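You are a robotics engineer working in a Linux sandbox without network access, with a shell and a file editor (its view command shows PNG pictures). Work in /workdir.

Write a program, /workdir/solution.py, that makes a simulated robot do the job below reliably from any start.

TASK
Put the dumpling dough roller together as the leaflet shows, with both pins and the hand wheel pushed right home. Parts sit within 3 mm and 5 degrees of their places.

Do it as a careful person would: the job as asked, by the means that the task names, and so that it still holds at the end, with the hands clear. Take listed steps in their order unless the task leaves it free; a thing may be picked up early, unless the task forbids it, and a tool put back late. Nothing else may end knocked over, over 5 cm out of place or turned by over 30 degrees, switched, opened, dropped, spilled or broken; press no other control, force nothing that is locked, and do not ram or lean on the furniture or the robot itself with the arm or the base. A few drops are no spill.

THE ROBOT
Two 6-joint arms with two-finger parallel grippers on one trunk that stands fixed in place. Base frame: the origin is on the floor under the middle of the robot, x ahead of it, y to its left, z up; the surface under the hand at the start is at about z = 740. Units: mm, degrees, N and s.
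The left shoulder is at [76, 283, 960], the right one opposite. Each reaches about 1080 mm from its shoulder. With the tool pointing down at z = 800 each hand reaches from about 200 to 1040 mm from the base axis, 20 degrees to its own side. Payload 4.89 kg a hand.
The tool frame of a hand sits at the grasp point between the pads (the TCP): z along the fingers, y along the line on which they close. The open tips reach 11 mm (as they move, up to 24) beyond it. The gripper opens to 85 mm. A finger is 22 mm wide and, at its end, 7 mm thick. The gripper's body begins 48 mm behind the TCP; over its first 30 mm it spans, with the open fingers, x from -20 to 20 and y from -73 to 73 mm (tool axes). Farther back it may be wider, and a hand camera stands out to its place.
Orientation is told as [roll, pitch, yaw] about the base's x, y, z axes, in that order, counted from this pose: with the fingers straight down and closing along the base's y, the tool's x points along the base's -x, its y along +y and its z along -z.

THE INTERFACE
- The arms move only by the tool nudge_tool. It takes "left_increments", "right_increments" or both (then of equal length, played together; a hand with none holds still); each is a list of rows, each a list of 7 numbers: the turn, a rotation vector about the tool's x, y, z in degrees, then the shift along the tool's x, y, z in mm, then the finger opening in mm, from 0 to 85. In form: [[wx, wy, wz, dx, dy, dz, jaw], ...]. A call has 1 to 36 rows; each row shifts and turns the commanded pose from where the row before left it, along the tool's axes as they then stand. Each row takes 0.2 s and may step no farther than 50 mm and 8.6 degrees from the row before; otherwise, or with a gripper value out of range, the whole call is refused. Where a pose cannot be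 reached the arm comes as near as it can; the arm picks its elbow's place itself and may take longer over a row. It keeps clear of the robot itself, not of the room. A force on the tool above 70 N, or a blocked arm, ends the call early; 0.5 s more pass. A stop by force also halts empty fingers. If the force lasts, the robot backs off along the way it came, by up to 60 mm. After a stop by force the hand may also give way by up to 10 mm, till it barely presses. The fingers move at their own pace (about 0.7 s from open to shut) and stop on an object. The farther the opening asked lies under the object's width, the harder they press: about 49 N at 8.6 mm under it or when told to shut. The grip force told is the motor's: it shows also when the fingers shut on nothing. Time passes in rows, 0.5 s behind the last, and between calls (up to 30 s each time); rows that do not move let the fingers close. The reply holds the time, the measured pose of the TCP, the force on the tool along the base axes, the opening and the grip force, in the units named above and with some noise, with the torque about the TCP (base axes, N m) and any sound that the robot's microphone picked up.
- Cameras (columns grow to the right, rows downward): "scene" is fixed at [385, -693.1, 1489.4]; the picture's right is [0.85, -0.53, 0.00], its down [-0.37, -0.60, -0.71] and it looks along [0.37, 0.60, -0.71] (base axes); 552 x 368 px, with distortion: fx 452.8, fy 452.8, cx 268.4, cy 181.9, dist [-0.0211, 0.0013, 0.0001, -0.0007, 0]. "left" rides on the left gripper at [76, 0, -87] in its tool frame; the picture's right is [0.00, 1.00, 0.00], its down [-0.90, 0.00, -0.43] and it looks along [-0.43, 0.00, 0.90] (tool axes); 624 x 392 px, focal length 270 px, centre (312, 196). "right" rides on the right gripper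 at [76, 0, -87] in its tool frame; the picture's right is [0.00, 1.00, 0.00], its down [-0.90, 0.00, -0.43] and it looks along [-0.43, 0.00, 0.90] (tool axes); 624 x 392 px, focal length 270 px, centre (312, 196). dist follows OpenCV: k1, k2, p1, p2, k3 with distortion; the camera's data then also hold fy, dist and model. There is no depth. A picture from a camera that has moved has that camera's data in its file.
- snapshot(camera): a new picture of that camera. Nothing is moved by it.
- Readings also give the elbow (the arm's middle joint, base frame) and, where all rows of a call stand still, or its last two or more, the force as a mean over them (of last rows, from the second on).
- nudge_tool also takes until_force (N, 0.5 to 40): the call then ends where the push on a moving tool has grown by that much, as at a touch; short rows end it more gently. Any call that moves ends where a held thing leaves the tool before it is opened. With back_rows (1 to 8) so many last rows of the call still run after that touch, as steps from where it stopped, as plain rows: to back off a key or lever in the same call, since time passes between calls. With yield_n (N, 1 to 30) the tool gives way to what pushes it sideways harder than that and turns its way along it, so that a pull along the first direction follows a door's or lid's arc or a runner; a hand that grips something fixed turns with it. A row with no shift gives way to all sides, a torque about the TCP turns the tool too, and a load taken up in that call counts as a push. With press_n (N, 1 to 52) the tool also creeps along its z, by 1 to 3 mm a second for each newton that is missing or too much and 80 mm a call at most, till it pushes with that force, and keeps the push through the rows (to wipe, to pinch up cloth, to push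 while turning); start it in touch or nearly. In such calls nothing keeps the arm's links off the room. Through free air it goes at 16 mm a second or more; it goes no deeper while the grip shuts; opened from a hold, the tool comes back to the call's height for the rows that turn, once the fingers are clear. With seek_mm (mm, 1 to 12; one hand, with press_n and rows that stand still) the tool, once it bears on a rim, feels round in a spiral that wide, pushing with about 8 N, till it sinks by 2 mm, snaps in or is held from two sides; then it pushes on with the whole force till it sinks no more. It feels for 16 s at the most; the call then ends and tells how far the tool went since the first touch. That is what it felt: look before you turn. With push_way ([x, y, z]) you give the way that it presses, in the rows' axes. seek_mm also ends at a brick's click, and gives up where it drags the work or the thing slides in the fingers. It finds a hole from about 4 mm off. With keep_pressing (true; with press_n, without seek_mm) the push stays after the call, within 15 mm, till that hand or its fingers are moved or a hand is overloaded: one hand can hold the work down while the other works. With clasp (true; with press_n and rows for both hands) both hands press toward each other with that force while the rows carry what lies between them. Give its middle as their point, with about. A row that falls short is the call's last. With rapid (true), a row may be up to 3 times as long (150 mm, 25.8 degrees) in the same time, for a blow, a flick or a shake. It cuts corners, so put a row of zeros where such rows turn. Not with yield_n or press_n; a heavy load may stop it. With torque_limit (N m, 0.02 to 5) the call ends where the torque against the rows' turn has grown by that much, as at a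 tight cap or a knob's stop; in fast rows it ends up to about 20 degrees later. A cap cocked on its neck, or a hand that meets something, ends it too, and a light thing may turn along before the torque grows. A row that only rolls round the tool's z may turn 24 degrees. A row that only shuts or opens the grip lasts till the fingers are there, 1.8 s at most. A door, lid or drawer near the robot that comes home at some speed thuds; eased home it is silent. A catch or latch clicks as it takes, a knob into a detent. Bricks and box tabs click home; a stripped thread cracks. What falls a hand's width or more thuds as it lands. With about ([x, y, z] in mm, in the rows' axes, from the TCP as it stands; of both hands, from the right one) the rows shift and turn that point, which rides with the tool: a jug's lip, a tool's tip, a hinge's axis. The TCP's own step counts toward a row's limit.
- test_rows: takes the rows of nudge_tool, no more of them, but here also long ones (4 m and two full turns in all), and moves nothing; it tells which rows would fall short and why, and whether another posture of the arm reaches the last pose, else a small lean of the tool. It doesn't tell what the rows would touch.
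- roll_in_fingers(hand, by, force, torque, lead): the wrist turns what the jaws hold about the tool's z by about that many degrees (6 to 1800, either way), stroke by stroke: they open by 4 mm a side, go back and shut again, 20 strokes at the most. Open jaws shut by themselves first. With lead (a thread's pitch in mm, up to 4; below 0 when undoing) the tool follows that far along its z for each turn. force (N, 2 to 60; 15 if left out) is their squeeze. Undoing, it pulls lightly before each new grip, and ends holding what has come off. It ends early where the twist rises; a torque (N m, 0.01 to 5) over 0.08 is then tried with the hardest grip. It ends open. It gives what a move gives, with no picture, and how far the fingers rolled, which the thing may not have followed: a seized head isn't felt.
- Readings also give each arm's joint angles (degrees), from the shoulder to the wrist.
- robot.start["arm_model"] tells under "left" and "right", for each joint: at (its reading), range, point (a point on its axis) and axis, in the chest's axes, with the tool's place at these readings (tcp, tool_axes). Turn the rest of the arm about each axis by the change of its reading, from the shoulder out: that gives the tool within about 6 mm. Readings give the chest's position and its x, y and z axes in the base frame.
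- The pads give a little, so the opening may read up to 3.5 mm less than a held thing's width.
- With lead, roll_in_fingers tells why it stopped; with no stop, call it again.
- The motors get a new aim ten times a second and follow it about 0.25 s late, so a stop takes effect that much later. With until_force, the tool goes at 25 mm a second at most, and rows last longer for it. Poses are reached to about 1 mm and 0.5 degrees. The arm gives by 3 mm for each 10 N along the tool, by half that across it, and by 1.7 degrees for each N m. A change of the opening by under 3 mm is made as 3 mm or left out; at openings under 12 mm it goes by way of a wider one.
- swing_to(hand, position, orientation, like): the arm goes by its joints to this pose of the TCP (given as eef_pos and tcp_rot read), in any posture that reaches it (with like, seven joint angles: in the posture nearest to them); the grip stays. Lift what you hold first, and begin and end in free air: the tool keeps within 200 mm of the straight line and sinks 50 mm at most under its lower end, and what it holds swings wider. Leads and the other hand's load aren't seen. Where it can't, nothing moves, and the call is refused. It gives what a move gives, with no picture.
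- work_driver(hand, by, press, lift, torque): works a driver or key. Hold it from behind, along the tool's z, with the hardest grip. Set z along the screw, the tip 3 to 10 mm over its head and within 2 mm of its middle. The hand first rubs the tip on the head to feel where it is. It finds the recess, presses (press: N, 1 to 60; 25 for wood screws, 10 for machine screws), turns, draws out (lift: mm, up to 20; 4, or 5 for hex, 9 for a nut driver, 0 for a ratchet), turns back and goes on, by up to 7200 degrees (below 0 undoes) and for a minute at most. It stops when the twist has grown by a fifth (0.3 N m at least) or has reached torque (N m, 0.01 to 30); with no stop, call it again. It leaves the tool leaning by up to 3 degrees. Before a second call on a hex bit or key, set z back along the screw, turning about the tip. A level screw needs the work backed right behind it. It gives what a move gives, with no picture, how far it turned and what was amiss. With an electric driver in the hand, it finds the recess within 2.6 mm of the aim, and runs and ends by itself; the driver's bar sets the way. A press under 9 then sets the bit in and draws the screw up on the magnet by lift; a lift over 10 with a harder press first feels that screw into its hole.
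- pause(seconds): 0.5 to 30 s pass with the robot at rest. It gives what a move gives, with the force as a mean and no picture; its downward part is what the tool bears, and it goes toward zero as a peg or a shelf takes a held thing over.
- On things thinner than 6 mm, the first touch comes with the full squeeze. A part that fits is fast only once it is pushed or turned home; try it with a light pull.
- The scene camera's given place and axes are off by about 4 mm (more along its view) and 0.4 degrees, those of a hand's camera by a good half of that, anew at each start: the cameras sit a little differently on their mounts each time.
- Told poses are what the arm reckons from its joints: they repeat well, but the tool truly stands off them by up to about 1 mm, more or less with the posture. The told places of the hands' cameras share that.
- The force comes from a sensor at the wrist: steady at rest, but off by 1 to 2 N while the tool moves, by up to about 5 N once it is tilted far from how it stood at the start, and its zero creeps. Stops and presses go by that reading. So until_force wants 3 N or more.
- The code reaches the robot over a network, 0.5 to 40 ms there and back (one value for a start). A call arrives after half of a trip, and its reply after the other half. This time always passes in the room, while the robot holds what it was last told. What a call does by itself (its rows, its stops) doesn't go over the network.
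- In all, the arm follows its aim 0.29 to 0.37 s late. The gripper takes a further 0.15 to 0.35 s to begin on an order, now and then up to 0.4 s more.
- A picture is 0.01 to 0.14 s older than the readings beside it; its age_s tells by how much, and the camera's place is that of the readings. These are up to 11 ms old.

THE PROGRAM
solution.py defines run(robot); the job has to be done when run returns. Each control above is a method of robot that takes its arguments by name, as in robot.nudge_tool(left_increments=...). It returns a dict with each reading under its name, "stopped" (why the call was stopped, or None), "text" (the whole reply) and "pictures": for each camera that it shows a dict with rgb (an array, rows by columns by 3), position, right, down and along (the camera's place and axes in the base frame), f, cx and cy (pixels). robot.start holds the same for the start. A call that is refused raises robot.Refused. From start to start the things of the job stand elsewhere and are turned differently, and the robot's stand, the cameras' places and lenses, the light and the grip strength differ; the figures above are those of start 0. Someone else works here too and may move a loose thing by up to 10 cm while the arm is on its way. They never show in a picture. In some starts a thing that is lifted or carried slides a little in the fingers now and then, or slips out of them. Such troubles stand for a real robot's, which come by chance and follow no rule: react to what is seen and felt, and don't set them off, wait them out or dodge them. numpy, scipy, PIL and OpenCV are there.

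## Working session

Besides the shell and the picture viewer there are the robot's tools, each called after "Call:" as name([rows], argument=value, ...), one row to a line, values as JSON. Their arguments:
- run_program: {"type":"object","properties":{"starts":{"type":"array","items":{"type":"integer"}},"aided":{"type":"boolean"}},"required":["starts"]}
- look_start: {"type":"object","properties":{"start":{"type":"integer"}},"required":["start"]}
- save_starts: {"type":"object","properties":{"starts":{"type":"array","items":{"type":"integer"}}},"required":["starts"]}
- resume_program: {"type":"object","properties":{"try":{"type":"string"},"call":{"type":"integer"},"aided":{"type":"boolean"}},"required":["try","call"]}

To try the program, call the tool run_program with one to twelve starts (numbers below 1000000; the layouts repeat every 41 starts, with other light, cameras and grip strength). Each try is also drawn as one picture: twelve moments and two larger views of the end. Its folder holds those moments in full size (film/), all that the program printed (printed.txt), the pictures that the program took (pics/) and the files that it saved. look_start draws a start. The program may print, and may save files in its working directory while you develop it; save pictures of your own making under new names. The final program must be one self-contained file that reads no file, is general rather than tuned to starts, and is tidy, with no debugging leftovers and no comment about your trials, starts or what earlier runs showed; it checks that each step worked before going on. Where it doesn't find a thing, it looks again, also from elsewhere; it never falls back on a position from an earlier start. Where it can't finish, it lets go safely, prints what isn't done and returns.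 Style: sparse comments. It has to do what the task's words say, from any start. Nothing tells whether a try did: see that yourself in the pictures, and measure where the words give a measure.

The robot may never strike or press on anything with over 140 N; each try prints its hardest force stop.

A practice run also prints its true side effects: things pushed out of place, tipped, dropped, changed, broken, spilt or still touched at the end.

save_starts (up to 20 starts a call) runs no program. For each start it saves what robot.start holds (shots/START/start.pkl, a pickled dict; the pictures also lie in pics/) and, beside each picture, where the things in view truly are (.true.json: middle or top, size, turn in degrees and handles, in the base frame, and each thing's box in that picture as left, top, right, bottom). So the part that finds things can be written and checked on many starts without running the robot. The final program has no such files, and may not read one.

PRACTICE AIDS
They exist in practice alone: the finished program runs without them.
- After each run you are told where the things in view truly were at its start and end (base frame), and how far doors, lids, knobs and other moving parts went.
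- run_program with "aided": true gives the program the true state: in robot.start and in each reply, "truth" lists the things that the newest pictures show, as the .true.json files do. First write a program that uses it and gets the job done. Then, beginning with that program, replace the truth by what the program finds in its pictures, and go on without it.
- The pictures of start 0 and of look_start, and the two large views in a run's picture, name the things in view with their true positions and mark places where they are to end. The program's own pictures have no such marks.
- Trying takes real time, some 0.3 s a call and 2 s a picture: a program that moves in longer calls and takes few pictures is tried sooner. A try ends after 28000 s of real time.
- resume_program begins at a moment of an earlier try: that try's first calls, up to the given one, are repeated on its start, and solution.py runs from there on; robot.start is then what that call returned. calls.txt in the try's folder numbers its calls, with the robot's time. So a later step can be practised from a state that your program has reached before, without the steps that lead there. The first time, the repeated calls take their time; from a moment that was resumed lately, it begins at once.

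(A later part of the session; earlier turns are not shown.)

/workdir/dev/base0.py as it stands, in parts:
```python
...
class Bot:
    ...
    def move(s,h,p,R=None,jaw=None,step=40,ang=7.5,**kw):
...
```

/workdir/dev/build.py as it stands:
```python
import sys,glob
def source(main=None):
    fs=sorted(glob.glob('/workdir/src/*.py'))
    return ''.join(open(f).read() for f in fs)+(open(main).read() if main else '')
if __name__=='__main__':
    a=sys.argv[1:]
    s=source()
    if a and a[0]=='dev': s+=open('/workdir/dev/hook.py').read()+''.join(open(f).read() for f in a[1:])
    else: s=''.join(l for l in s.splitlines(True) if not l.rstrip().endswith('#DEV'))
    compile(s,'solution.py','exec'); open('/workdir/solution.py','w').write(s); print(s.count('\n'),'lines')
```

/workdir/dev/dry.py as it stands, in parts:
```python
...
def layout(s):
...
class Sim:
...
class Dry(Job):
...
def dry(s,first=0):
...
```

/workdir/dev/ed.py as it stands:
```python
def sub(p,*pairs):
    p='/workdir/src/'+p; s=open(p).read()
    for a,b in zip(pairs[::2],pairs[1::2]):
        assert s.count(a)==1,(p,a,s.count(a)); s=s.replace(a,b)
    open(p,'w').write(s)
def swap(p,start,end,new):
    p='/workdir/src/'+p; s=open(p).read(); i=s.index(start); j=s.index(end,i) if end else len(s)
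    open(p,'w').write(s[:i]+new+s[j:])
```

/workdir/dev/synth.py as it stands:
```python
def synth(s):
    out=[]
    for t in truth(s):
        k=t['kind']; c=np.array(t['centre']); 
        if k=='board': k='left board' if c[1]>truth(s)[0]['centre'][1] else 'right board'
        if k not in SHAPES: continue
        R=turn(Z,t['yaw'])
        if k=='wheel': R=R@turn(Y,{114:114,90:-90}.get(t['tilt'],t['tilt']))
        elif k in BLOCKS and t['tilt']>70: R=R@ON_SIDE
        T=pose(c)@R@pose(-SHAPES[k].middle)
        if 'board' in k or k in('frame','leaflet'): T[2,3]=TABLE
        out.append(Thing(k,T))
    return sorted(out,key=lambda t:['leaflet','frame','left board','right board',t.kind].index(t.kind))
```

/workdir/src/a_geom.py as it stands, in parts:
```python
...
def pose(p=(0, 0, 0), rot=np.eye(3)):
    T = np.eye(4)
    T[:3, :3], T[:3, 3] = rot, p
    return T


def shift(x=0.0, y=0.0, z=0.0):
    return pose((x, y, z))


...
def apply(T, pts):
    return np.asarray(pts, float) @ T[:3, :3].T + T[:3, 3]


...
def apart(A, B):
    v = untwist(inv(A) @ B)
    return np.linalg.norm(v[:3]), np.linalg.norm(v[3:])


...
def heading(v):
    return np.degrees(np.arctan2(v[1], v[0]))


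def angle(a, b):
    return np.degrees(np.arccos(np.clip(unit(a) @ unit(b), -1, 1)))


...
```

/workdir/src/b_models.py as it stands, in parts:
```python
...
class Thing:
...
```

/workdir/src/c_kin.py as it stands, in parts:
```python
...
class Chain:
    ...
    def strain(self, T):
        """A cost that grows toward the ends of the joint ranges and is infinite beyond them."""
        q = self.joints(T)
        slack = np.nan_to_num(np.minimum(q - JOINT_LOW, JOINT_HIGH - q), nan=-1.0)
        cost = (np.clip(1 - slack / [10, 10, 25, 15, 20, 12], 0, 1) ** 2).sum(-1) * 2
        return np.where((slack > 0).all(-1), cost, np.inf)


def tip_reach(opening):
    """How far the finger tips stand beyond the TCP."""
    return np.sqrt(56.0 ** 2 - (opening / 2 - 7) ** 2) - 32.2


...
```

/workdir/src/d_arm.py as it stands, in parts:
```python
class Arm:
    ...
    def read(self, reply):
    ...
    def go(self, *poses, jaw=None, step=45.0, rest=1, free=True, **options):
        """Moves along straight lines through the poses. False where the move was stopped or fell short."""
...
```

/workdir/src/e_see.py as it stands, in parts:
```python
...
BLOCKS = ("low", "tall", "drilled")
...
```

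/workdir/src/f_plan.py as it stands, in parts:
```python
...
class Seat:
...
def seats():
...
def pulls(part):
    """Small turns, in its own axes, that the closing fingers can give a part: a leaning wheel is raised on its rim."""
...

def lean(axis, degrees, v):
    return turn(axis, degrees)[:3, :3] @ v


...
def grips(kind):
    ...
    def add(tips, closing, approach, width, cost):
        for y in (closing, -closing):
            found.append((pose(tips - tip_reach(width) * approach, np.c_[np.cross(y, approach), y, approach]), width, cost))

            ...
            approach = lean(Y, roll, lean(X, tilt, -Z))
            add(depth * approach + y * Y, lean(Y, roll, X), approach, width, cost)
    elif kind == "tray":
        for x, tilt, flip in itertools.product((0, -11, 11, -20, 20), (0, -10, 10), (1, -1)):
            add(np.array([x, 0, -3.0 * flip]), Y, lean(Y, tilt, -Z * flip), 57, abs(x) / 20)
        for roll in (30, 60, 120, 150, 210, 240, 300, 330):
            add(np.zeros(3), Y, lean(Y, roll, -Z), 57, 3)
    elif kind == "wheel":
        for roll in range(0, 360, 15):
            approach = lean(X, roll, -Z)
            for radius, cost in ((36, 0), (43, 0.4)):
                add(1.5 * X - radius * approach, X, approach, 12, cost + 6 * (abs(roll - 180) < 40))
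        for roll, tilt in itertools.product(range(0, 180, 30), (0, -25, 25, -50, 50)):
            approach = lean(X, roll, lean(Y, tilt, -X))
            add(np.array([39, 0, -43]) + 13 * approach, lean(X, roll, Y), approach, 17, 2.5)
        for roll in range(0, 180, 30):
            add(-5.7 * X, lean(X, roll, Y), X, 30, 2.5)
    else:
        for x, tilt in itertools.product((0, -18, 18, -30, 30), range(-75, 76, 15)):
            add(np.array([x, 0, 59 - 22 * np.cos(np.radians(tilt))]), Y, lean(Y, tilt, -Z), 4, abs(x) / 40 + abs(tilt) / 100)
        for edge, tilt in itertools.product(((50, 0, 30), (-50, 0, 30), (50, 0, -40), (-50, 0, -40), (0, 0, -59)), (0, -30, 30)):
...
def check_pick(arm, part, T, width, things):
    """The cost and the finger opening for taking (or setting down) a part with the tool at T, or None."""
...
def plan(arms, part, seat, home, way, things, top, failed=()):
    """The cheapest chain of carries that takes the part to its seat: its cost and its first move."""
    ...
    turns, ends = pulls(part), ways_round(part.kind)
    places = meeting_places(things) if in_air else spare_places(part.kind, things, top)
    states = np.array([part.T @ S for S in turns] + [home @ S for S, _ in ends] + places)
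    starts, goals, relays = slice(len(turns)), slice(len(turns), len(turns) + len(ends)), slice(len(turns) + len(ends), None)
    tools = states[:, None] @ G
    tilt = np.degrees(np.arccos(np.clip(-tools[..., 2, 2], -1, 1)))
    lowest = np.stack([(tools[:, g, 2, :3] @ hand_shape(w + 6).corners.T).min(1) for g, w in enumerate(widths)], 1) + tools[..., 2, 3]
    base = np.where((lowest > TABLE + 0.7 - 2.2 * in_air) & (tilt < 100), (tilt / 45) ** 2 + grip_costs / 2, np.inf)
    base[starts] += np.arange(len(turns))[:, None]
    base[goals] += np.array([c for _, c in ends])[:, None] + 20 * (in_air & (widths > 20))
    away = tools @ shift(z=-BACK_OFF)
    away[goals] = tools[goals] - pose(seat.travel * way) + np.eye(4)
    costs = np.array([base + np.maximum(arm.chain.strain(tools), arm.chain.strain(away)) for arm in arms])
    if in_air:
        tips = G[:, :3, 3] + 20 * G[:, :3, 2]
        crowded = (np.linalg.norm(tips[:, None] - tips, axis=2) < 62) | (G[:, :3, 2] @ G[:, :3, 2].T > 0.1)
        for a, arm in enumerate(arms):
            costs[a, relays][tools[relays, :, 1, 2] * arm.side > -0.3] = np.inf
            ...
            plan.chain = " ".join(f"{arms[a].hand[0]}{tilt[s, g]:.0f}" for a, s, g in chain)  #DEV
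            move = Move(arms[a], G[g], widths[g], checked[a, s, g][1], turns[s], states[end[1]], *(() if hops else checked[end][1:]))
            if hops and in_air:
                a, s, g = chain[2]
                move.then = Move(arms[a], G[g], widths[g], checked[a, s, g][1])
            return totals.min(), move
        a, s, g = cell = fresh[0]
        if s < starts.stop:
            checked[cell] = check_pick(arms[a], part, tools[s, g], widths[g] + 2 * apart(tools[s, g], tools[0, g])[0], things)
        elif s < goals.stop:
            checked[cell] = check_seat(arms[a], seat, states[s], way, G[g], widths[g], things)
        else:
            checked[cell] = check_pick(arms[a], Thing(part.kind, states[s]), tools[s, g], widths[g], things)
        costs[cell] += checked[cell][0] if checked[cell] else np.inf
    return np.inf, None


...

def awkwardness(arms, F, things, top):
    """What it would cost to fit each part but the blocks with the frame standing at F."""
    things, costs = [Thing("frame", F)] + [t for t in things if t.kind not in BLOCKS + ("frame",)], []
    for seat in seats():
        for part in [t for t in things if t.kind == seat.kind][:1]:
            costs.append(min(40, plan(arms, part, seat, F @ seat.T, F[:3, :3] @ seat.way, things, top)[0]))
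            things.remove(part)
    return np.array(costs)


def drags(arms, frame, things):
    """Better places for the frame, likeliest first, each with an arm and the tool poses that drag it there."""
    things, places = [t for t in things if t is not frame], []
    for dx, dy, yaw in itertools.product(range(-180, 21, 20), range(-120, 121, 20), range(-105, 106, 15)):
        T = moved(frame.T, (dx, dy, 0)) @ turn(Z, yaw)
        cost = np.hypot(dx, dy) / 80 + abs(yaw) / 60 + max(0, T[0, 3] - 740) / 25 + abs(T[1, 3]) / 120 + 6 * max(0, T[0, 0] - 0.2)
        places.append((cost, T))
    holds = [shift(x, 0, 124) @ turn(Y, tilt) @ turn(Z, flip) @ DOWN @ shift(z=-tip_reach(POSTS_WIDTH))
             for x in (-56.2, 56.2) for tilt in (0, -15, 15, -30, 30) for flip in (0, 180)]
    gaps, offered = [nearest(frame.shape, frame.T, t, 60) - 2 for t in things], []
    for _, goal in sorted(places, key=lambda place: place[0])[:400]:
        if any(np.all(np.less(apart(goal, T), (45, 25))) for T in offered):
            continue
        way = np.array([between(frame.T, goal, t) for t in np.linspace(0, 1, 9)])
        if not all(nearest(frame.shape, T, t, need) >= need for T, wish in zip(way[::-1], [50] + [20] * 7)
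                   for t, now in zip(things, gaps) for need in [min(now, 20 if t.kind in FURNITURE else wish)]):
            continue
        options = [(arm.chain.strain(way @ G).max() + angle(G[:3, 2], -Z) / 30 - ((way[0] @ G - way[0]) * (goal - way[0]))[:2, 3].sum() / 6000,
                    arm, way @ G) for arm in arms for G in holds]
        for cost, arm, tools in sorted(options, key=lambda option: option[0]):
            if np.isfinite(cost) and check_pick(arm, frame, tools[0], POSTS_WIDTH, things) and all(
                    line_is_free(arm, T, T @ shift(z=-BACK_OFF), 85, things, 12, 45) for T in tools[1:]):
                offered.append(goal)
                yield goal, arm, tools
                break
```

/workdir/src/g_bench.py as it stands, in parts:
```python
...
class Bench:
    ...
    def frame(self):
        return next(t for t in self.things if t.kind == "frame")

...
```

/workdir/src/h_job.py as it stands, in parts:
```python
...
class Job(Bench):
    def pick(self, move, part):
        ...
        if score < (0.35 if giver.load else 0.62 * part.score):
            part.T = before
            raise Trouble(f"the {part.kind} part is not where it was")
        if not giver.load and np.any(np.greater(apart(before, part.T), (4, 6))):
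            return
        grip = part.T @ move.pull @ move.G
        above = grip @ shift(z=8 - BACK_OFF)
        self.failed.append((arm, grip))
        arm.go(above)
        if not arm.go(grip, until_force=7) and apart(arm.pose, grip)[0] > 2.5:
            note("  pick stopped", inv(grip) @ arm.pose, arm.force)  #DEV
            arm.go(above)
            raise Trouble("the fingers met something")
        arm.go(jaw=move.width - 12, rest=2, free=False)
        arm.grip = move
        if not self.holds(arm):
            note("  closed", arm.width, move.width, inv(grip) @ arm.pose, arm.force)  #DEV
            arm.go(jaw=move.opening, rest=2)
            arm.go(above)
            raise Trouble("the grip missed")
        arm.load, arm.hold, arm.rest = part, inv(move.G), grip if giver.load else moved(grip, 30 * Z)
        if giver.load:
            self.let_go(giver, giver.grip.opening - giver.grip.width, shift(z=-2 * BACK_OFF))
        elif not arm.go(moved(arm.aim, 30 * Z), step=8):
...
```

```bash
cd /workdir && (timeout 560 python3 dev/dry.py 36 34 3 9 > /tmp/d1.txt 2>&1 & timeout 560 python3 dev/dry.py 1 12 2 > /tmp/d2.txt 2>&1; wait; cat /tmp/d1.txt /tmp/d2.txt)
```

```text
36 [796.   0. -90.] 71s 
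34 [ 645. -100.  -90.] 104s low wheel 7.9 l1 l0 l0 l0
3 [749. -52. -67.] 101s [1. 0. 1. 0. 0. 0. 0. 8.]; 10.0 [729. -52. -82.] 11.0 [ 729.  -52. -112.] 12.0 [669. -52. -82.] 13.0 [629. -12. -82.]; hand wheel 24.9 r67 r73 l24 l79 r11 r0; hand wheel 11.9 l24 l79 r11 r0
9 [791.  73. -61.] 79s low wheel 7.9 l1 l0 l0 l0; hand wheel 6.9 r49 r48
1 [676.  51.   9.] 122s [1. 0. 0. 2. 0. 0. 0. 9.]; 12.0 [676.  51.  84.] 13.0 [676.  51. -81.] 14.0 [636.  11.  84.] 15.0 [696.  -9.  84.]; tall wheel 7.3 l46 l45 l0 l0; hand wheel 15.9 r55 r60
12 [ 687.  -73. -170.] 80s flour tray: HIT yellow -2
2 [812.  31.  91.] 86s 
```

```bash
cd /workdir && grep -n -A28 "hand wheel" runs/022_start1/notes.txt | cut -c1-220 | head -70
```

```text
179:c432 p125 t978 hand wheel 9.84 r54 r60 right short 4 at [899.2 -288.5 772.0] G [1.5 -33.4 -57.8 -23.5 -23.5 -87.8]
180-c436 p126 t992   pick 0.97 1.05 [0.8 0.4 0.0 0.4 -0.2 0.2]
181-c439 p126 t998   closed 0.00 12 [-0.1 -0.1 0.7 0.4 -0.3 0.0] [0.2 0.1 2.2]
182-c441 p126 t1001 TROUBLE the grip missed
183-c475 p142 t1068   again wheel 1.05 1.05 22.33 3.29
184-c475 p142 t1068 survey leaflet 0.76 frame 0.83 wheel 1.05 yellow 0.85 green 0.89 drilled 0.82 drilled 0.91 tall 0.60 tall 0.65 square 0.66 plain 0.71 tray 0.67 pin 0.59 pin 0.55 low 0.69 low 0.76 []
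185:c475 p142 t1068 hand wheel 9.86 r55 r60 right short 4 at [920.5 -282.0 771.9] G [1.5 -33.4 -57.8 -23.5 -23.5 -87.8]
186-c478 p143 t1077   pick 0.97 1.05 [0.5 0.2 -0.1 -0.0 -0.3 -0.1]
187-c481 p143 t1082   closed 0.00 12 [0.0 -0.4 -0.1 -0.0 0.1 -0.1] [0.9 1.1 2.0]
188-c483 p143 t1086 TROUBLE the grip missed
189-c517 p159 t1153   again wheel 1.05 1.04 20.38 3.87
190-c517 p159 t1153 survey leaflet 0.76 frame 0.83 wheel 1.05 yellow 0.85 green 0.89 drilled 0.82 drilled 0.91 tall 0.60 tall 0.65 square 0.66 plain 0.71 tray 0.67 pin 0.59 pin 0.55 low 0.69 low 0.76 []
191:c517 p159 t1153 hand wheel 9.35 r59 r60 right short 4 at [940.6 -283.5 772.0] G [1.5 -33.4 -57.8 -23.5 -23.5 -87.8]
192-c520 p160 t1162   pick 0.99 1.05 [0.8 -0.1 -0.3 -0.4 -0.2 0.1]
193-c524 p160 t1169   lifted 0.00 [1.1 0.9 -0.2]
194:c524 p160 t1169  hand wheel 4.98 r69 r60 right short 4
195-c527 p160 t1189   posted [82.3 142.5 95.0] [1.0 0.2 0.0]
196-c529 p162 t1189   in hand 0.60 [-0.8 7.3 5.1]
197-c529 p162 t1189   shaft 0.67 [0.4 -0.2 72.1 -0.1 0.5 0.2] -0.09
198-c529 p162 t1189   SLID [-0.8 -0.0 7.3 0.1 5.1 -0.1]
199:c529 p162 t1189  hand wheel 3.78 r60 r55 right short 0
200-c532 p162 t1206   posted [82.3 142.5 95.0] [1.0 0.2 0.0]
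201-c534 p164 t1206   in hand 0.71 [0.5 1.7 -2.9]
202-c534 p164 t1206   shaft 0.68 [0.2 -0.0 71.2 -0.0 -0.0 0.0] -0.03
203-c537 p166 t1207   in hand 0.72 [1.7 0.1 -1.5]
204-c537 p166 t1207   shaft 0.63 [0.1 -0.0 71.2 -0.0 -0.0 0.0] -0.05
205-c539 p166 t1211   in -2.77 0 [-0.7 1.8 0.8] [-2.8 -0.2 -0.3 -0.2 0.4 -0.3]
206-c543 p168 t1214   seated [0.9] [-1.4 -1.2 -0.1 -0.6 0.1 -1.2]
```

```bash
cd /workdir && cat dev/resurvey.py; ls dev/worlds; (timeout 550 python3 dev/resurvey.py 022_start5 022_start6 022_start14 > /tmp/d1.txt 2>&1 & timeout 550 python3 dev/resurvey.py 022_start15 022_start17 > /tmp/d2.txt 2>&1; wait; cat /tmp/d1.txt /tmp/d2.txt | cut -c1-250); ls dev/worlds
```

```text
"""python3 dev/resurvey.py run...: the first survey again from the run's pictures, against the truth"""
exec(open('/workdir/dev/env.py').read())
def resurvey(run,save=True):
    s=int(run.split('start')[1]); L=loadlog(run); t0=time.time()
    job=Job(Fake(L[0][2])); arms,P=loadpics(run,arms=dict(zip(HANDS,job.arms)),last=18 if run<'013' else 16)
    if run<'013': P=P[1:9]+P[10:]
    job.tour=lambda: P; global note; note=lambda *a: 0; job.survey(); out=[]
    for t in truth(s):
        c=[x for x in job.things if x.kind==t['kind']]
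        if not c: out.append('MISSING '+t['kind']) if t['kind'] in SHAPES and t['kind']!='board' else 0; continue
        x=min(c,key=lambda x:np.linalg.norm(x.middle-t['centre'])); d=np.linalg.norm(x.middle-t['centre']); tilt=angle(x.T[:3,2],Z)
        if x.kind=='tall': tilt=min(tilt,180-tilt)
        if d>3.5 or x.kind in BLOCKS+('tray',) and abs(tilt-t['tilt'])>12 or x.score<.55: out.append(f"{x.kind} d{d:.0f} tilt {tilt:.0f}/{t['tilt']} s{x.score:.2f}")
    print(run,f'{time.time()-t0:.0f}s leaflet {job.things[0].score:.2f}',untwist(job.things[0].T)[[0,1,5]].round(),out,flush=True)
    if save and len(job.things)==18: pickle.dump(([(t.kind,t.T) for t in job.things],job.top),open(f'/workdir/dev/worlds/{s%41}.pkl','wb'))
    return job,P
if __name__=='__main__':
    for r in sys.argv[1:]: resurvey(r)
0.pkl
1.pkl
10.pkl
11.pkl
12.pkl
13.pkl
2.pkl
21.pkl
3.pkl
34.pkl
35.pkl
36.pkl
39.pkl
9.pkl
022_start5 36s leaflet 0.79 [1075.   -5.  -89.] []
022_start6 35s leaflet 0.84 [ 922. -150.  -90.] []
022_start14 33s leaflet 0.81 [1086.    2.  -90.] ['low d193 tilt 2/12 s0.75']
022_start15 36s leaflet 0.81 [1034.   42.  -89.] []
022_start17 37s leaflet 0.70 [1026.   15.  -91.] []
0.pkl
1.pkl
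10.pkl
11.pkl
12.pkl
13.pkl
14.pkl
15.pkl
17.pkl
2.pkl
21.pkl
3.pkl
34.pkl
35.pkl
36.pkl
39.pkl
5.pkl
6.pkl
9.pkl
```

```bash
cd /workdir && cat > /tmp/lean.py <<'E'
exec(open('/workdir/dev/dry.py').read())
def setup(s):
    R=Sim(); J=Dry(R); J.things,J.top=layout(s)
    for seat in J.seats[:-1]:
        c=[t for t in J.things if t.kind==seat.kind and not t.built]
        if c: c[0].T=J.frame.T@seat.T; c[0].built=True
    return J,[t for t in J.things if t.kind=='wheel'][0]
if __name__=='__main__':
  for s in (0,1,3,5,17,23,28):
    try: J,w=setup(s)
    except IndexError: print(s,'unseen'); continue
    others=[t for t in J.things if t is not w]
    print('layout',s,w.T[:3,3].round(),'slope',round(angle(w.T[:3,0],-Z)),'high side heading',round(heading(-w.T[:2,2])))
    for arm in J.arms:
      for k,S in enumerate(pulls(w)):
        out=[]
        for roll in (120,135,143,150,210,217,225,240):
          for radius in (30,36,43):
            for flip in (1,-1):
              ap=lean(X,roll,-Z); y=X*flip; G=pose(1.5*X-radius*ap-tip_reach(12)*ap,np.c_[np.cross(y,ap),y,ap])
              T=w.T@S@G; T0=pose((w.T@G)[:3,3],T[:3,:3])
              st=max(arm.chain.strain(T0),arm.chain.strain(T0@shift(z=-45)))
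              if np.isfinite(st) and check_pick(arm,w,T0,12+6*(k>0),others): out.append(f'{roll}/{radius}{"+-"[flip<0]}:{st:.1f}')
        if out: print('  ',arm.hand,k,' '.join(out))
E
python3 /tmp/lean.py
```

```text
layout 0 [ 946. -238.  771.] slope 25 high side heading 161
layout 1 [ 899. -289.  772.] slope 25 high side heading 163
layout 3 [ 953. -376.  771.] slope 25 high side heading -175
   right 1 135/30+:1.7 135/30-:1.7 135/36+:1.7 135/36-:1.7 135/43+:1.7 135/43-:1.7 143/30+:0.7 143/30-:0.7 143/36+:0.7 143/36-:0.7 143/43+:0.7 143/43-:0.7
   right 2 135/30+:1.3 135/30-:1.3 135/36+:1.3 135/36-:1.3 135/43+:1.3 135/43-:1.3 143/30+:0.5 143/30-:0.5 143/36+:0.5 143/36-:0.5 143/43+:0.5 143/43-:0.5 150/30+:0.0 150/30-:0.0 150/36+:0.0 150/36-:0.0 150/43+:0.0 150/43-:0.0
layout 5 [1057. -395.  771.] slope 25 high side heading 167
   right 2 143/30+:0.0 143/30-:0.0 143/36+:0.0 143/36-:0.0 143/43+:0.0 143/43-:0.0 150/30+:0.0 150/30-:0.0 150/36+:0.0 150/36-:0.0 150/43+:0.0 150/43-:0.0
layout 17 [ 994. -260.  771.] slope 25 high side heading -137
   right 1 143/30-:2.6 143/36-:2.7 150/30-:1.0 150/36-:1.0 150/43-:1.0
   right 2 150/30-:0.6 150/36-:0.6 150/43-:0.6
layout 23 [ 885. -233.  772.] slope 24 high side heading -47
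   right 0 217/30+:1.2 217/30-:1.2 217/36+:1.2 217/36-:1.2 217/43+:1.1 217/43-:1.1
   right 1 210/30+:0.3 210/30-:0.3 210/36+:0.3 210/36-:0.3 210/43+:0.4 210/43-:0.4 217/30+:0.8 217/30-:0.8 217/36+:0.7 217/36-:0.7 217/43+:0.7 217/43-:0.7 225/30+:1.7 225/30-:1.7 225/36+:1.6 225/36-:1.6 225/43+:1.6 225/43-:1.6
   right 2 210/30+:0.1 210/30-:0.1 210/36+:0.1 210/36-:0.1 210/43+:0.1 210/43-:0.1 217/30+:0.6 217/30-:0.6 217/36+:0.6 217/36-:0.6 217/43+:0.5 217/43-:0.5 225/30+:1.3 225/30-:1.3 225/36+:1.3 225/36-:1.3 225/43+:1.3 225/43-:1.3
layout 28 [ 942. -533.  772.] slope 24 high side heading -8
```

```bash
cd /workdir && cat > /tmp/e.py <<'E'
exec(open('/workdir/dev/ed.py').read())
sub('f_plan.py','''        for roll in range(0, 360, 15):
            approach = lean(X, roll, -Z)
            for radius, cost in ((36, 0), (43, 0.4)):
                add(1.5 * X - radius * approach, X, approach, 12, cost + 6 * (abs(roll - 180) < 40))
''','''        for roll in (*range(-135, 136, 15), -142, 142, -148, 148):
            approach = lean(X, roll, -Z)
            for radius, cost in ((29, 0), (36, 0.3), (43, 0.8)):
                add(1.5 * X - radius * approach, X, approach, 12, cost + 0.2 * (abs(roll) > 145))
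''','''    base[starts] += np.arange(len(turns))[:, None]
''','''    base[starts] += np.arange(len(turns))[:, None] * (0.5 + 3 * grip_costs)
''')
E
python3 /tmp/e.py; cat > /tmp/lean2.py <<'E'
exec(open('/tmp/lean.py').read().split("if __name__")[0])
for s in [int(a) for a in sys.argv[1:]]:
    try: J,w=setup(s)
    except IndexError: print(s,'unseen'); continue
    seat=J.seats[-1]; t0=time.time()
    c,m=plan(J.arms,w,seat,J.frame.T@seat.T,J.frame.T[:3,:3]@seat.way,J.things,J.top)
    print(s,'slope',round(angle(w.T[:3,0],-Z)),f'{c:.1f} {time.time()-t0:.0f}s',m and (plan.chain,'short',m.short,'open',round(m.opening),'pull',round(apart(m.pull,np.eye(4))[1]),'r',round(np.linalg.norm(apply(m.G,(0,0,tip_reach(m.width)))[1:])),'roll',round(angle(m.G[:3,2],-Z))),flush=True)
E
python3 /tmp/lean2.py 0 1 3 5 17 23 28 9 30 2 21 > /tmp/d1.txt & python3 /tmp/lean2.py 6 10 11 12 13 14 15 34 35 36 39 40 > /tmp/d2.txt; wait; cat /tmp/d1.txt /tmp/d2.txt
```

```text
0 slope 25 16.0 2s ('r58 r38', 'short', 11, 'open', 85, 'pull', 17, 'r', 43, 'roll', 142)
1 slope 25 18.1 2s ('r58 r71 l71 l52', 'short', None, 'open', 85, 'pull', 17, 'r', 29, 'roll', 142)
3 slope 25 23.1 1s ('r65 r71 l24 l79 r11 r0', 'short', None, 'open', 56, 'pull', 8, 'r', 29, 'roll', 142)
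5 slope 25 22.6 1s ('r62 r71 l24 l79 r11 r0', 'short', None, 'open', 70, 'pull', 12, 'r', 29, 'roll', 142)
17 slope 25 9.2 1s ('r55 r58', 'short', 4, 'open', 85, 'pull', 17, 'r', 29, 'roll', 148)
23 slope 24 12.7 1s ('r24 r79 l11 l0', 'short', None, 'open', 46, 'pull', 0, 'r', 0, 'roll', 90)
28 slope 24 12.2 1s ('r24 r79 r11 r0', 'short', None, 'open', 46, 'pull', 0, 'r', 0, 'roll', 90)
9 slope 179 6.9 0s ('r49 r48', 'short', 0, 'open', 33, 'pull', 0, 'r', 35, 'roll', 132)
30 slope 180 6.5 0s ('r50 r40', 'short', 0, 'open', 33, 'pull', 0, 'r', 44, 'roll', 90)
2 slope 80 5.2 0s ('r30 r60', 'short', 4, 'open', 57, 'pull', 8, 'r', 29, 'roll', 30)
21 slope 89 22.3 1s ('r1 r11 l79 l24 l71 l52', 'short', None, 'open', 28, 'pull', 0, 'r', 29, 'roll', 0)
6 slope 90 1.3 1s ('r0 r0', 'short', 8, 'open', 28, 'pull', 0, 'r', 36, 'roll', 0)
10 slope 90 inf 0s None
11 slope 90 inf 1s None
12 slope 90 1.3 0s ('r0 r0', 'short', 8, 'open', 28, 'pull', 0, 'r', 36, 'roll', 0)
13 slope 90 2.7 0s ('r16 r15', 'short', 13, 'open', 28, 'pull', 0, 'r', 43, 'roll', 15)
14 slope 90 1.3 0s ('r1 r0', 'short', 8, 'open', 28, 'pull', 0, 'r', 36, 'roll', 0)
15 slope 90 1.3 0s ('r0 r0', 'short', 8, 'open', 28, 'pull', 0, 'r', 36, 'roll', 0)
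34 slope 90 1.3 0s ('r0 r0', 'short', 8, 'open', 28, 'pull', 0, 'r', 36, 'roll', 0)
35 slope 90 1.3 0s ('r0 r0', 'short', 8, 'open', 28, 'pull', 0, 'r', 36, 'roll', 0)
36 slope 90 1.3 0s ('r2 r0', 'short', 8, 'open', 28, 'pull', 0, 'r', 36, 'roll', 0)
39 slope 90 12.5 1s ('r0 r11 r75 r15', 'short', None, 'open', 28, 'pull', 0, 'r', 29, 'roll', 0)
40 slope 90 1.3 0s ('r0 r0', 'short', 8, 'open', 28, 'pull', 0, 'r', 36, 'roll', 0)
```

```bash
cd /workdir && cat > /tmp/e.py <<'E'
exec(open('/workdir/dev/ed.py').read())
sub('f_plan.py','''    base[starts] += np.arange(len(turns))[:, None] * (0.5 + 3 * grip_costs)
''','''    base[starts] += np.arange(len(turns))[:, None] * (0.6 + grip_costs / 2)
''','''            checked[cell] = check_pick(arms[a], part, tools[s, g], widths[g] + 2 * apart(tools[s, g], tools[0, g])[0], things)
''','''            wide = widths[g] + 2 * apart(tools[s, g], tools[0, g])[0]
            checked[cell] = check_pick(arms[a], part, tools[s, g] @ deeper(widths[g], wide), wide, things)
''','''def lean(axis''','''def deeper(width, opening):
    """The shift that keeps the finger tips in place when they open from a width."""
    return shift(z=tip_reach(width) - tip_reach(min(85, opening)))


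def lean(axis''')
swap('f_plan.py','def awkwardness','def drags','''def awkwardness(arms, F, things, top):
    """What it would cost to fit each part but the blocks with the frame standing at F."""
    things, costs = [Thing("frame", F)] + [t for t in things if t.kind != "frame"], []
    for seat in seats():
        for part in [t for t in things if t.kind == seat.kind and not t.built][:1]:
            if seat.kind not in BLOCKS:
                costs.append(min(40, plan(arms, part, seat, F @ seat.T, F[:3, :3] @ seat.way, things, top)[0]))
            things.remove(part)
        things.append(Thing(seat.kind, F @ seat.T))
        things[-1].built = True
    return np.array(costs)


''')
sub('h_job.py','''        arm.go(above)
        if not arm.go(grip, until_force=7) and apart(arm.pose, grip)[0] > 2.5:
''','''        stages = np.arange(move.opening, move.width + 20, -12) if apart(move.pull, np.eye(4))[1] > 1 else [move.width]
        entry = grip @ deeper(move.width, max(stages, default=move.width))
        arm.go(above)
        if not arm.go(entry, until_force=7) and apart(arm.pose, entry)[0] > 2.5:
''','''        arm.go(jaw=move.width - 12, rest=2, free=False)
        arm.grip = move
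''','''        for jaw in stages[1:]:
            arm.go(grip @ deeper(move.width, jaw), jaw=jaw, free=False)
        arm.go(jaw=move.width - 12, rest=2, free=False)
        arm.grip = move
''')
E
python3 /tmp/e.py; python3 /tmp/lean2.py 0 1 3 5 17 23 28 9 30 2 21
```

```text
0 slope 25 9.7 1s ('r56 r32', 'short', 11, 'open', 85, 'pull', 17, 'r', 43, 'roll', 148)
1 slope 25 18.1 3s ('r55 r70 l71 l52', 'short', None, 'open', 85, 'pull', 17, 'r', 29, 'roll', 148)
3 slope 25 23.1 1s ('r59 r70 l24 l79 r11 r0', 'short', None, 'open', 72, 'pull', 12, 'r', 29, 'roll', 148)
5 slope 25 22.5 1s ('r63 r70 l24 l79 r11 r0', 'short', None, 'open', 57, 'pull', 8, 'r', 29, 'roll', 148)
17 slope 25 8.0 1s ('r55 r58', 'short', 4, 'open', 85, 'pull', 17, 'r', 29, 'roll', 148)
23 slope 24 12.7 1s ('r24 r79 l11 l0', 'short', None, 'open', 46, 'pull', 0, 'r', 0, 'roll', 90)
28 slope 24 12.2 1s ('r24 r79 r11 r0', 'short', None, 'open', 46, 'pull', 0, 'r', 0, 'roll', 90)
9 slope 179 6.9 0s ('r49 r48', 'short', 0, 'open', 33, 'pull', 0, 'r', 35, 'roll', 132)
30 slope 180 6.5 0s ('r50 r40', 'short', 0, 'open', 33, 'pull', 0, 'r', 44, 'roll', 90)
2 slope 80 4.0 0s ('r16 r15', 'short', 13, 'open', 63, 'pull', 8, 'r', 43, 'roll', 15)
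21 slope 89 22.3 1s ('r1 r11 l79 l24 l71 l52', 'short', None, 'open', 28, 'pull', 0, 'r', 29, 'roll', 0)
```

```bash
cd /workdir && sed -i 's/(0.6 + grip_costs \/ 2)/(1 + grip_costs \/ 2)/' src/f_plan.py && (timeout 570 python3 dev/dry.py -f14 3 5 0 17 23 > /tmp/d1.txt 2>&1 & timeout 570 python3 dev/dry.py -f14 1 21 28 10 11 > /tmp/d2.txt 2>&1; wait; cat /tmp/d1.txt /tmp/d2.txt)
```

```text
3 [ 729.  -52. -112.] 26s [ 1.  0.  1.  0.  0.  0.  0. 24.]; 25.0 [729. -52. -82.] 11.0 [ 729.  -52. -112.] 12.0 [669. -52. -82.] 13.0 [629. -12. -82.]; drag left; [1. 0. 1. 0. 0. 0. 0. 8.]; 10.0 [ 729.  -52. -112.] 11.0 [ 669.  -32. -112.] 12.0 [ 709.  -52. -142.] 28.0 [729. -72. -82.]
5 [ 740.  -12. -107.] 39s [ 1.  0.  0.  2.  0.  0.  0. 23.]; 10.0 [ 740.  -12. -107.] 11.0 [ 740.  -12. -137.] 27.0 [740. -12. -77.] 14.0 [ 740.   48. -107.]; drag right; [1. 0. 0. 2. 0. 0. 0. 8.]; 10.0 [ 740.  -12. -107.] 11.0 [ 740.  -12. -137.] 27.0 [740. -12. -77.] 13.0 [ 680.    8. -107.]
0 [ 744.   51. -112.] 10s [ 1.  0.  0.  0.  0.  0.  0. 11.]; 12.0 [ 744.   51. -112.] 11.0 [ 704.   11. -112.] 13.0 [ 744.   51. -142.] 28.0 [744.  51. -82.]
17 [808. -29. 160.] 7s [1. 0. 0. 1. 0. 0. 0. 9.]; 10.0 [728.  -9. 160.] 13.0 [728.  -9. 130.] 12.0 [ 728.   -9. -170.] 13.0 [668.  -9. 160.]
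23 [664.  44. -89.] 6s [ 1.  0.  0.  0.  0.  0.  0. 13.]; 13.0 [664.  44. -89.] 10.0 [604.  44. -89.] 10.0 [ 664.   64. -119.] 11.0 [ 664.   64. -149.]
1 [676.  51.  84.] 67s [ 1.  0.  0.  2.  0.  0.  0. 19.]; 13.0 [676.  51.  84.] 28.0 [676.  51. -81.] 15.0 [636.  11.  84.] 16.0 [696.  -9.  84.]; drag left; [ 1.  0.  0.  2.  0.  0.  0. 10.]; 13.0 [676.  51.  84.] 14.0 [636.  11.  84.] 15.0 [696.  -9.  84.] 16.0 [676.  31. 114.]
21 [727. -52.  78.] 26s [ 1.  2.  1.  0.  0.  0.  0. 22.]; 4.0 [727. -52.  78.] 6.0 [727. -52. 108.] 6.0 [667. -12.  93.] 8.0 [727. -32. 138.]; drag left
28 [758. -27. -93.] 42s [ 1.  0.  0.  0. 40.  0.  0. 12.]; 53.0 [738.  -7. -93.] 54.0 [ 738.  -27. -123.] 55.0 [678.  -7. -93.] 56.0 [738. -67. -93.]
10 [ 723. -106.   89.] 343s [ 1.  0.  1.  0.  7.  0.  0. 40.]; 11.0 [ 723. -106.   89.] 22.0 [ 743. -126.  -76.] 12.0 [683. -66.  74.] 13.0 [643. -26.  89.]; drag right; [1. 0. 1. 0. 8. 0. 0. 1.]; 11.0 [ 723. -106.   89.] 13.0 [ 723. -106.  119.] 12.0 [663. -86.  89.] 13.0 [643. -26.  89.]
11 [735. -57. -79.] 11s [ 1.  6.  0.  0.  0.  0.  0. 40.]; 3.0 [735. -57. -79.] 4.0 [ 735. -117.  -79.] 5.0 [ 735.  -57. -109.] 6.0 [675. -57. -79.]; drag right
```

```bash
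cd /workdir && python3 dev/build.py dev && cat dev/tr.sh
```

```text
1953 lines
for d in runs/$1_start*; do echo "== $d"; grep -E -B1 "TEXT heard|TROUBLE|SLID|GAVE|MOVED|again|Traceback|no frame|backing" $d/notes.txt | grep -v "^--\|TEXT stopped\|in hand\|survey leaflet" | sed 's/stopped in row \([0-9]*\) (\([a-z]*\) hand)/r\1/; s/; the commanded pose is now the measured one//; s/^c[0-9]* //; s/the held thing left the tool/LEFT/; s/ G \[.*//' | cut -c1-${2:-130}; done
```

Call:
run_program(starts=[4,7,23], aided=true)

```text
start 4: the program ran to its end; ended at 994 s after 425 calls; force stops 0; side effects: none; picture: runs/023_start4/film.png
truly, at the start (base frame, mm): dough roller frame middle [798.0, -36.0, 813.0], turned -88.0 degrees; low bearing block middle [677.0, 365.0, 755.0], turned -90.0 degrees; tall bearing block middle [677.0, 290.0, 769.0], turned -90.0 degrees; drilled bearing block middle [677.0, 215.0, 762.0], turned -90.0 degrees; locking pin middle [584.0, -302.0, 749.0], turned 0.0 degrees; low bearing block middle [866.0, 435.0, 748.0], turned 93.0 degrees; tall bearing block middle [750.0, 350.0, 769.0], turned 107.0 degrees; drilled bearing block middle [888.0, 110.0, 755.0], turned 109.0 degrees; locking pin middle [683.0, -407.0, 767.0], turned -89.0 degrees; square-ended roller shaft middle [830.0, 289.0, 776.0], turned -90.0 degrees; plain roller shaft middle [942.0, 295.0, 768.0], turned -154.0 degrees; red hand wheel middle [864.0, -379.0, 806.0], turned -89.0 degrees; flour tray middle [703.0, -266.0, 759.0], turned 9.0 degrees; yellow guard plate middle [776.0, -241.0, 806.0], turned -89.0 degrees; green outlet plate middle [866.0, -239.0, 806.0], turned -89.0 degrees; grey parts board middle [777.0, -306.0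, 763.0], turned -89.0 degrees
truly, at the end (base frame, mm): dough roller frame middle [798.0, -36.0, 813.0], turned -88.0 degrees; drilled bearing block middle [797.0, 20.0, 871.0], turned -88.0 degrees; locking pin middle [790.0, -93.0, 874.0], turned -88.0 degrees; tall bearing block middle [800.0, -92.0, 834.0], turned -89.0 degrees; drilled bearing block middle [800.0, -92.0, 871.0], turned 92.0 degrees; locking pin middle [787.0, 20.0, 874.0], turned -89.0 degrees; square-ended roller shaft middle [799.0, -43.0, 812.0], turned -88.0 degrees; plain roller shaft middle [798.0, -31.0, 856.0], turned -89.0 degrees; red hand wheel middle [801.0, -139.0, 811.0], turned -89.0 degrees; flour tray middle [799.0, -36.0, 760.0], turned -88.0 degrees; yellow guard plate middle [768.0, -37.0, 849.0], turned 92.0 degrees; green outlet plate middle [829.0, -35.0, 849.0], turned 92.0 degrees
The dough roller is assembled.

start 7: the program ran to its end; ended at 701 s after 286 calls; force stops 0; side effects: none; picture: runs/023_start7/film.png
truly, at the start (base frame, mm): dough roller frame middle [703.0, -105.0, 813.0], turned -75.0 degrees; low bearing block middle [527.0, 315.0, 755.0], turned -90.0 degrees; tall bearing block middle [527.0, 240.0, 769.0], turned -90.0 degrees; drilled bearing block middle [506.0, 159.0, 762.0], turned -121.0 degrees; locking pin middle [543.0, -408.0, 767.0], turned -87.0 degrees; low bearing block middle [604.0, 302.0, 755.0], turned 71.0 degrees; tall bearing block middle [742.0, 221.0, 769.0], turned -65.0 degrees; drilled bearing block middle [791.0, 164.0, 762.0], turned 158.0 degrees; locking pin middle [546.0, -466.0, 767.0], turned -87.0 degrees; square-ended roller shaft middle [680.0, 239.0, 776.0], turned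 -90.0 degrees; plain roller shaft middle [790.0, 323.0, 768.0], turned -35.0 degrees; red hand wheel middle [701.0, -455.0, 806.0], turned -61.0 degrees; flour tray middle [486.0, -312.0, 759.0], turned 23.0 degrees; yellow guard plate middle [634.0, -298.0, 806.0], turned -87.0 degrees; green outlet plate middle [724.0, -293.0, 806.0], turned -87.0 degrees; grey parts board middle [645.0, 240.0, 758.0], turned -90.0 degrees
truly, at the end (base frame, mm): dough roller frame middle [703.0, -105.0, 813.0], turned -75.0 degrees; tall bearing block middle [690.0, -52.0, 834.0], turned 105.0 degrees; drilled bearing block middle [690.0, -51.0, 871.0], turned 105.0 degrees; locking pin middle [709.0, -163.0, 874.0], turned -75.0 degrees; low bearing block middle [717.0, -160.0, 804.0], turned -75.0 degrees; tall bearing block middle [718.0, -159.0, 834.0], turned -75.0 degrees; drilled bearing block middle [718.0, -160.0, 871.0], turned -75.0 degrees; locking pin middle [680.0, -54.0, 874.0], turned -75.0 degrees; square-ended roller shaft middle [705.0, -113.0, 812.0], turned -75.0 degrees; plain roller shaft middle [702.0, -100.0, 856.0], turned -75.0 degrees; red hand wheel middle [730.0, -206.0, 811.0], turned -75.0 degrees; flour tray middle [703.0, -105.0, 760.0], turned 105.0 degrees; yellow guard plate middle [674.0, -114.0, 849.0], turned -75.0 degrees; green outlet plate middle [733.0, -98.0, 849.0], turned -75.0 degrees; grey parts board middle [637.0, -363.0, 763.0], turned -87.0 degrees
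The dough roller is assembled.

start 23: the program ran to its end; ended at 978 s after 453 calls; force stops 0; side effects: none; picture: runs/023_start23/film.png
truly, at the start (base frame, mm): dough roller frame middle [664.0, 44.0, 813.0], turned -89.0 degrees; low bearing block middle [527.0, 465.0, 755.0], turned -90.0 degrees; tall bearing block middle [527.0, 390.0, 769.0], turned -90.0 degrees; drilled bearing block middle [527.0, 315.0, 762.0], turned -90.0 degrees; locking pin middle [545.0, -244.0, 767.0], turned -93.0 degrees; low bearing block middle [673.0, 524.0, 753.0], turned 78.0 degrees; tall bearing block middle [745.0, 320.0, 769.0], turned -29.0 degrees; drilled bearing block middle [744.0, 156.0, 755.0], turned -137.0 degrees; locking pin middle [542.0, -302.0, 767.0], turned -93.0 degrees; square-ended roller shaft middle [680.0, 389.0, 776.0], turned -90.0 degrees; plain roller shaft middle [809.0, 385.0, 767.0], turned 175.0 degrees; red hand wheel middle [891.0, -239.0, 753.0], turned 133.0 degrees; flour tray middle [562.0, -158.0, 759.0], turned -78.0 degrees; yellow guard plate middle [647.0, -144.0, 806.0], turned -93.0 degrees; green outlet plate middle [737.0, -149.0, 806.0], turned -93.0 degrees; grey parts board middle [645.0, 390.0, 758.0], turned -90.0 degrees
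truly, at the end (base frame, mm): dough roller frame middle [664.0, 44.0, 813.0], turned -89.0 degrees; drilled bearing block middle [663.0, 100.0, 871.0], turned -90.0 degrees; locking pin middle [655.0, -13.0, 874.0], turned -90.0 degrees; low bearing block middle [664.0, -12.0, 804.0], turned 90.0 degrees; tall bearing block middle [664.0, -12.0, 834.0], turned -89.0 degrees; drilled bearing block middle [664.0, -13.0, 871.0], turned -90.0 degrees; locking pin middle [654.0, 100.0, 874.0], turned -89.0 degrees; square-ended roller shaft middle [664.0, 37.0, 812.0], turned -90.0 degrees; plain roller shaft middle [664.0, 51.0, 856.0], turned -89.0 degrees; red hand wheel middle [664.0, -69.0, 810.0], turned -90.0 degrees; flour tray middle [664.0, 44.0, 760.0], turned 91.0 degrees; yellow guard plate middle [634.0, 44.0, 849.0], turned -89.0 degrees; green outlet plate middle [693.0, 43.0, 849.0], turned -90.0 degrees; grey parts board middle [643.0, -227.0, 763.0], turned -93.0 degrees; leaflet middle [931.0, 101.0, 873.0], turned -89.0 degrees
Stopped: the arm was stopped on its way.
Stopped: the arm was stopped on its way.
Not in place: hand wheel.
```

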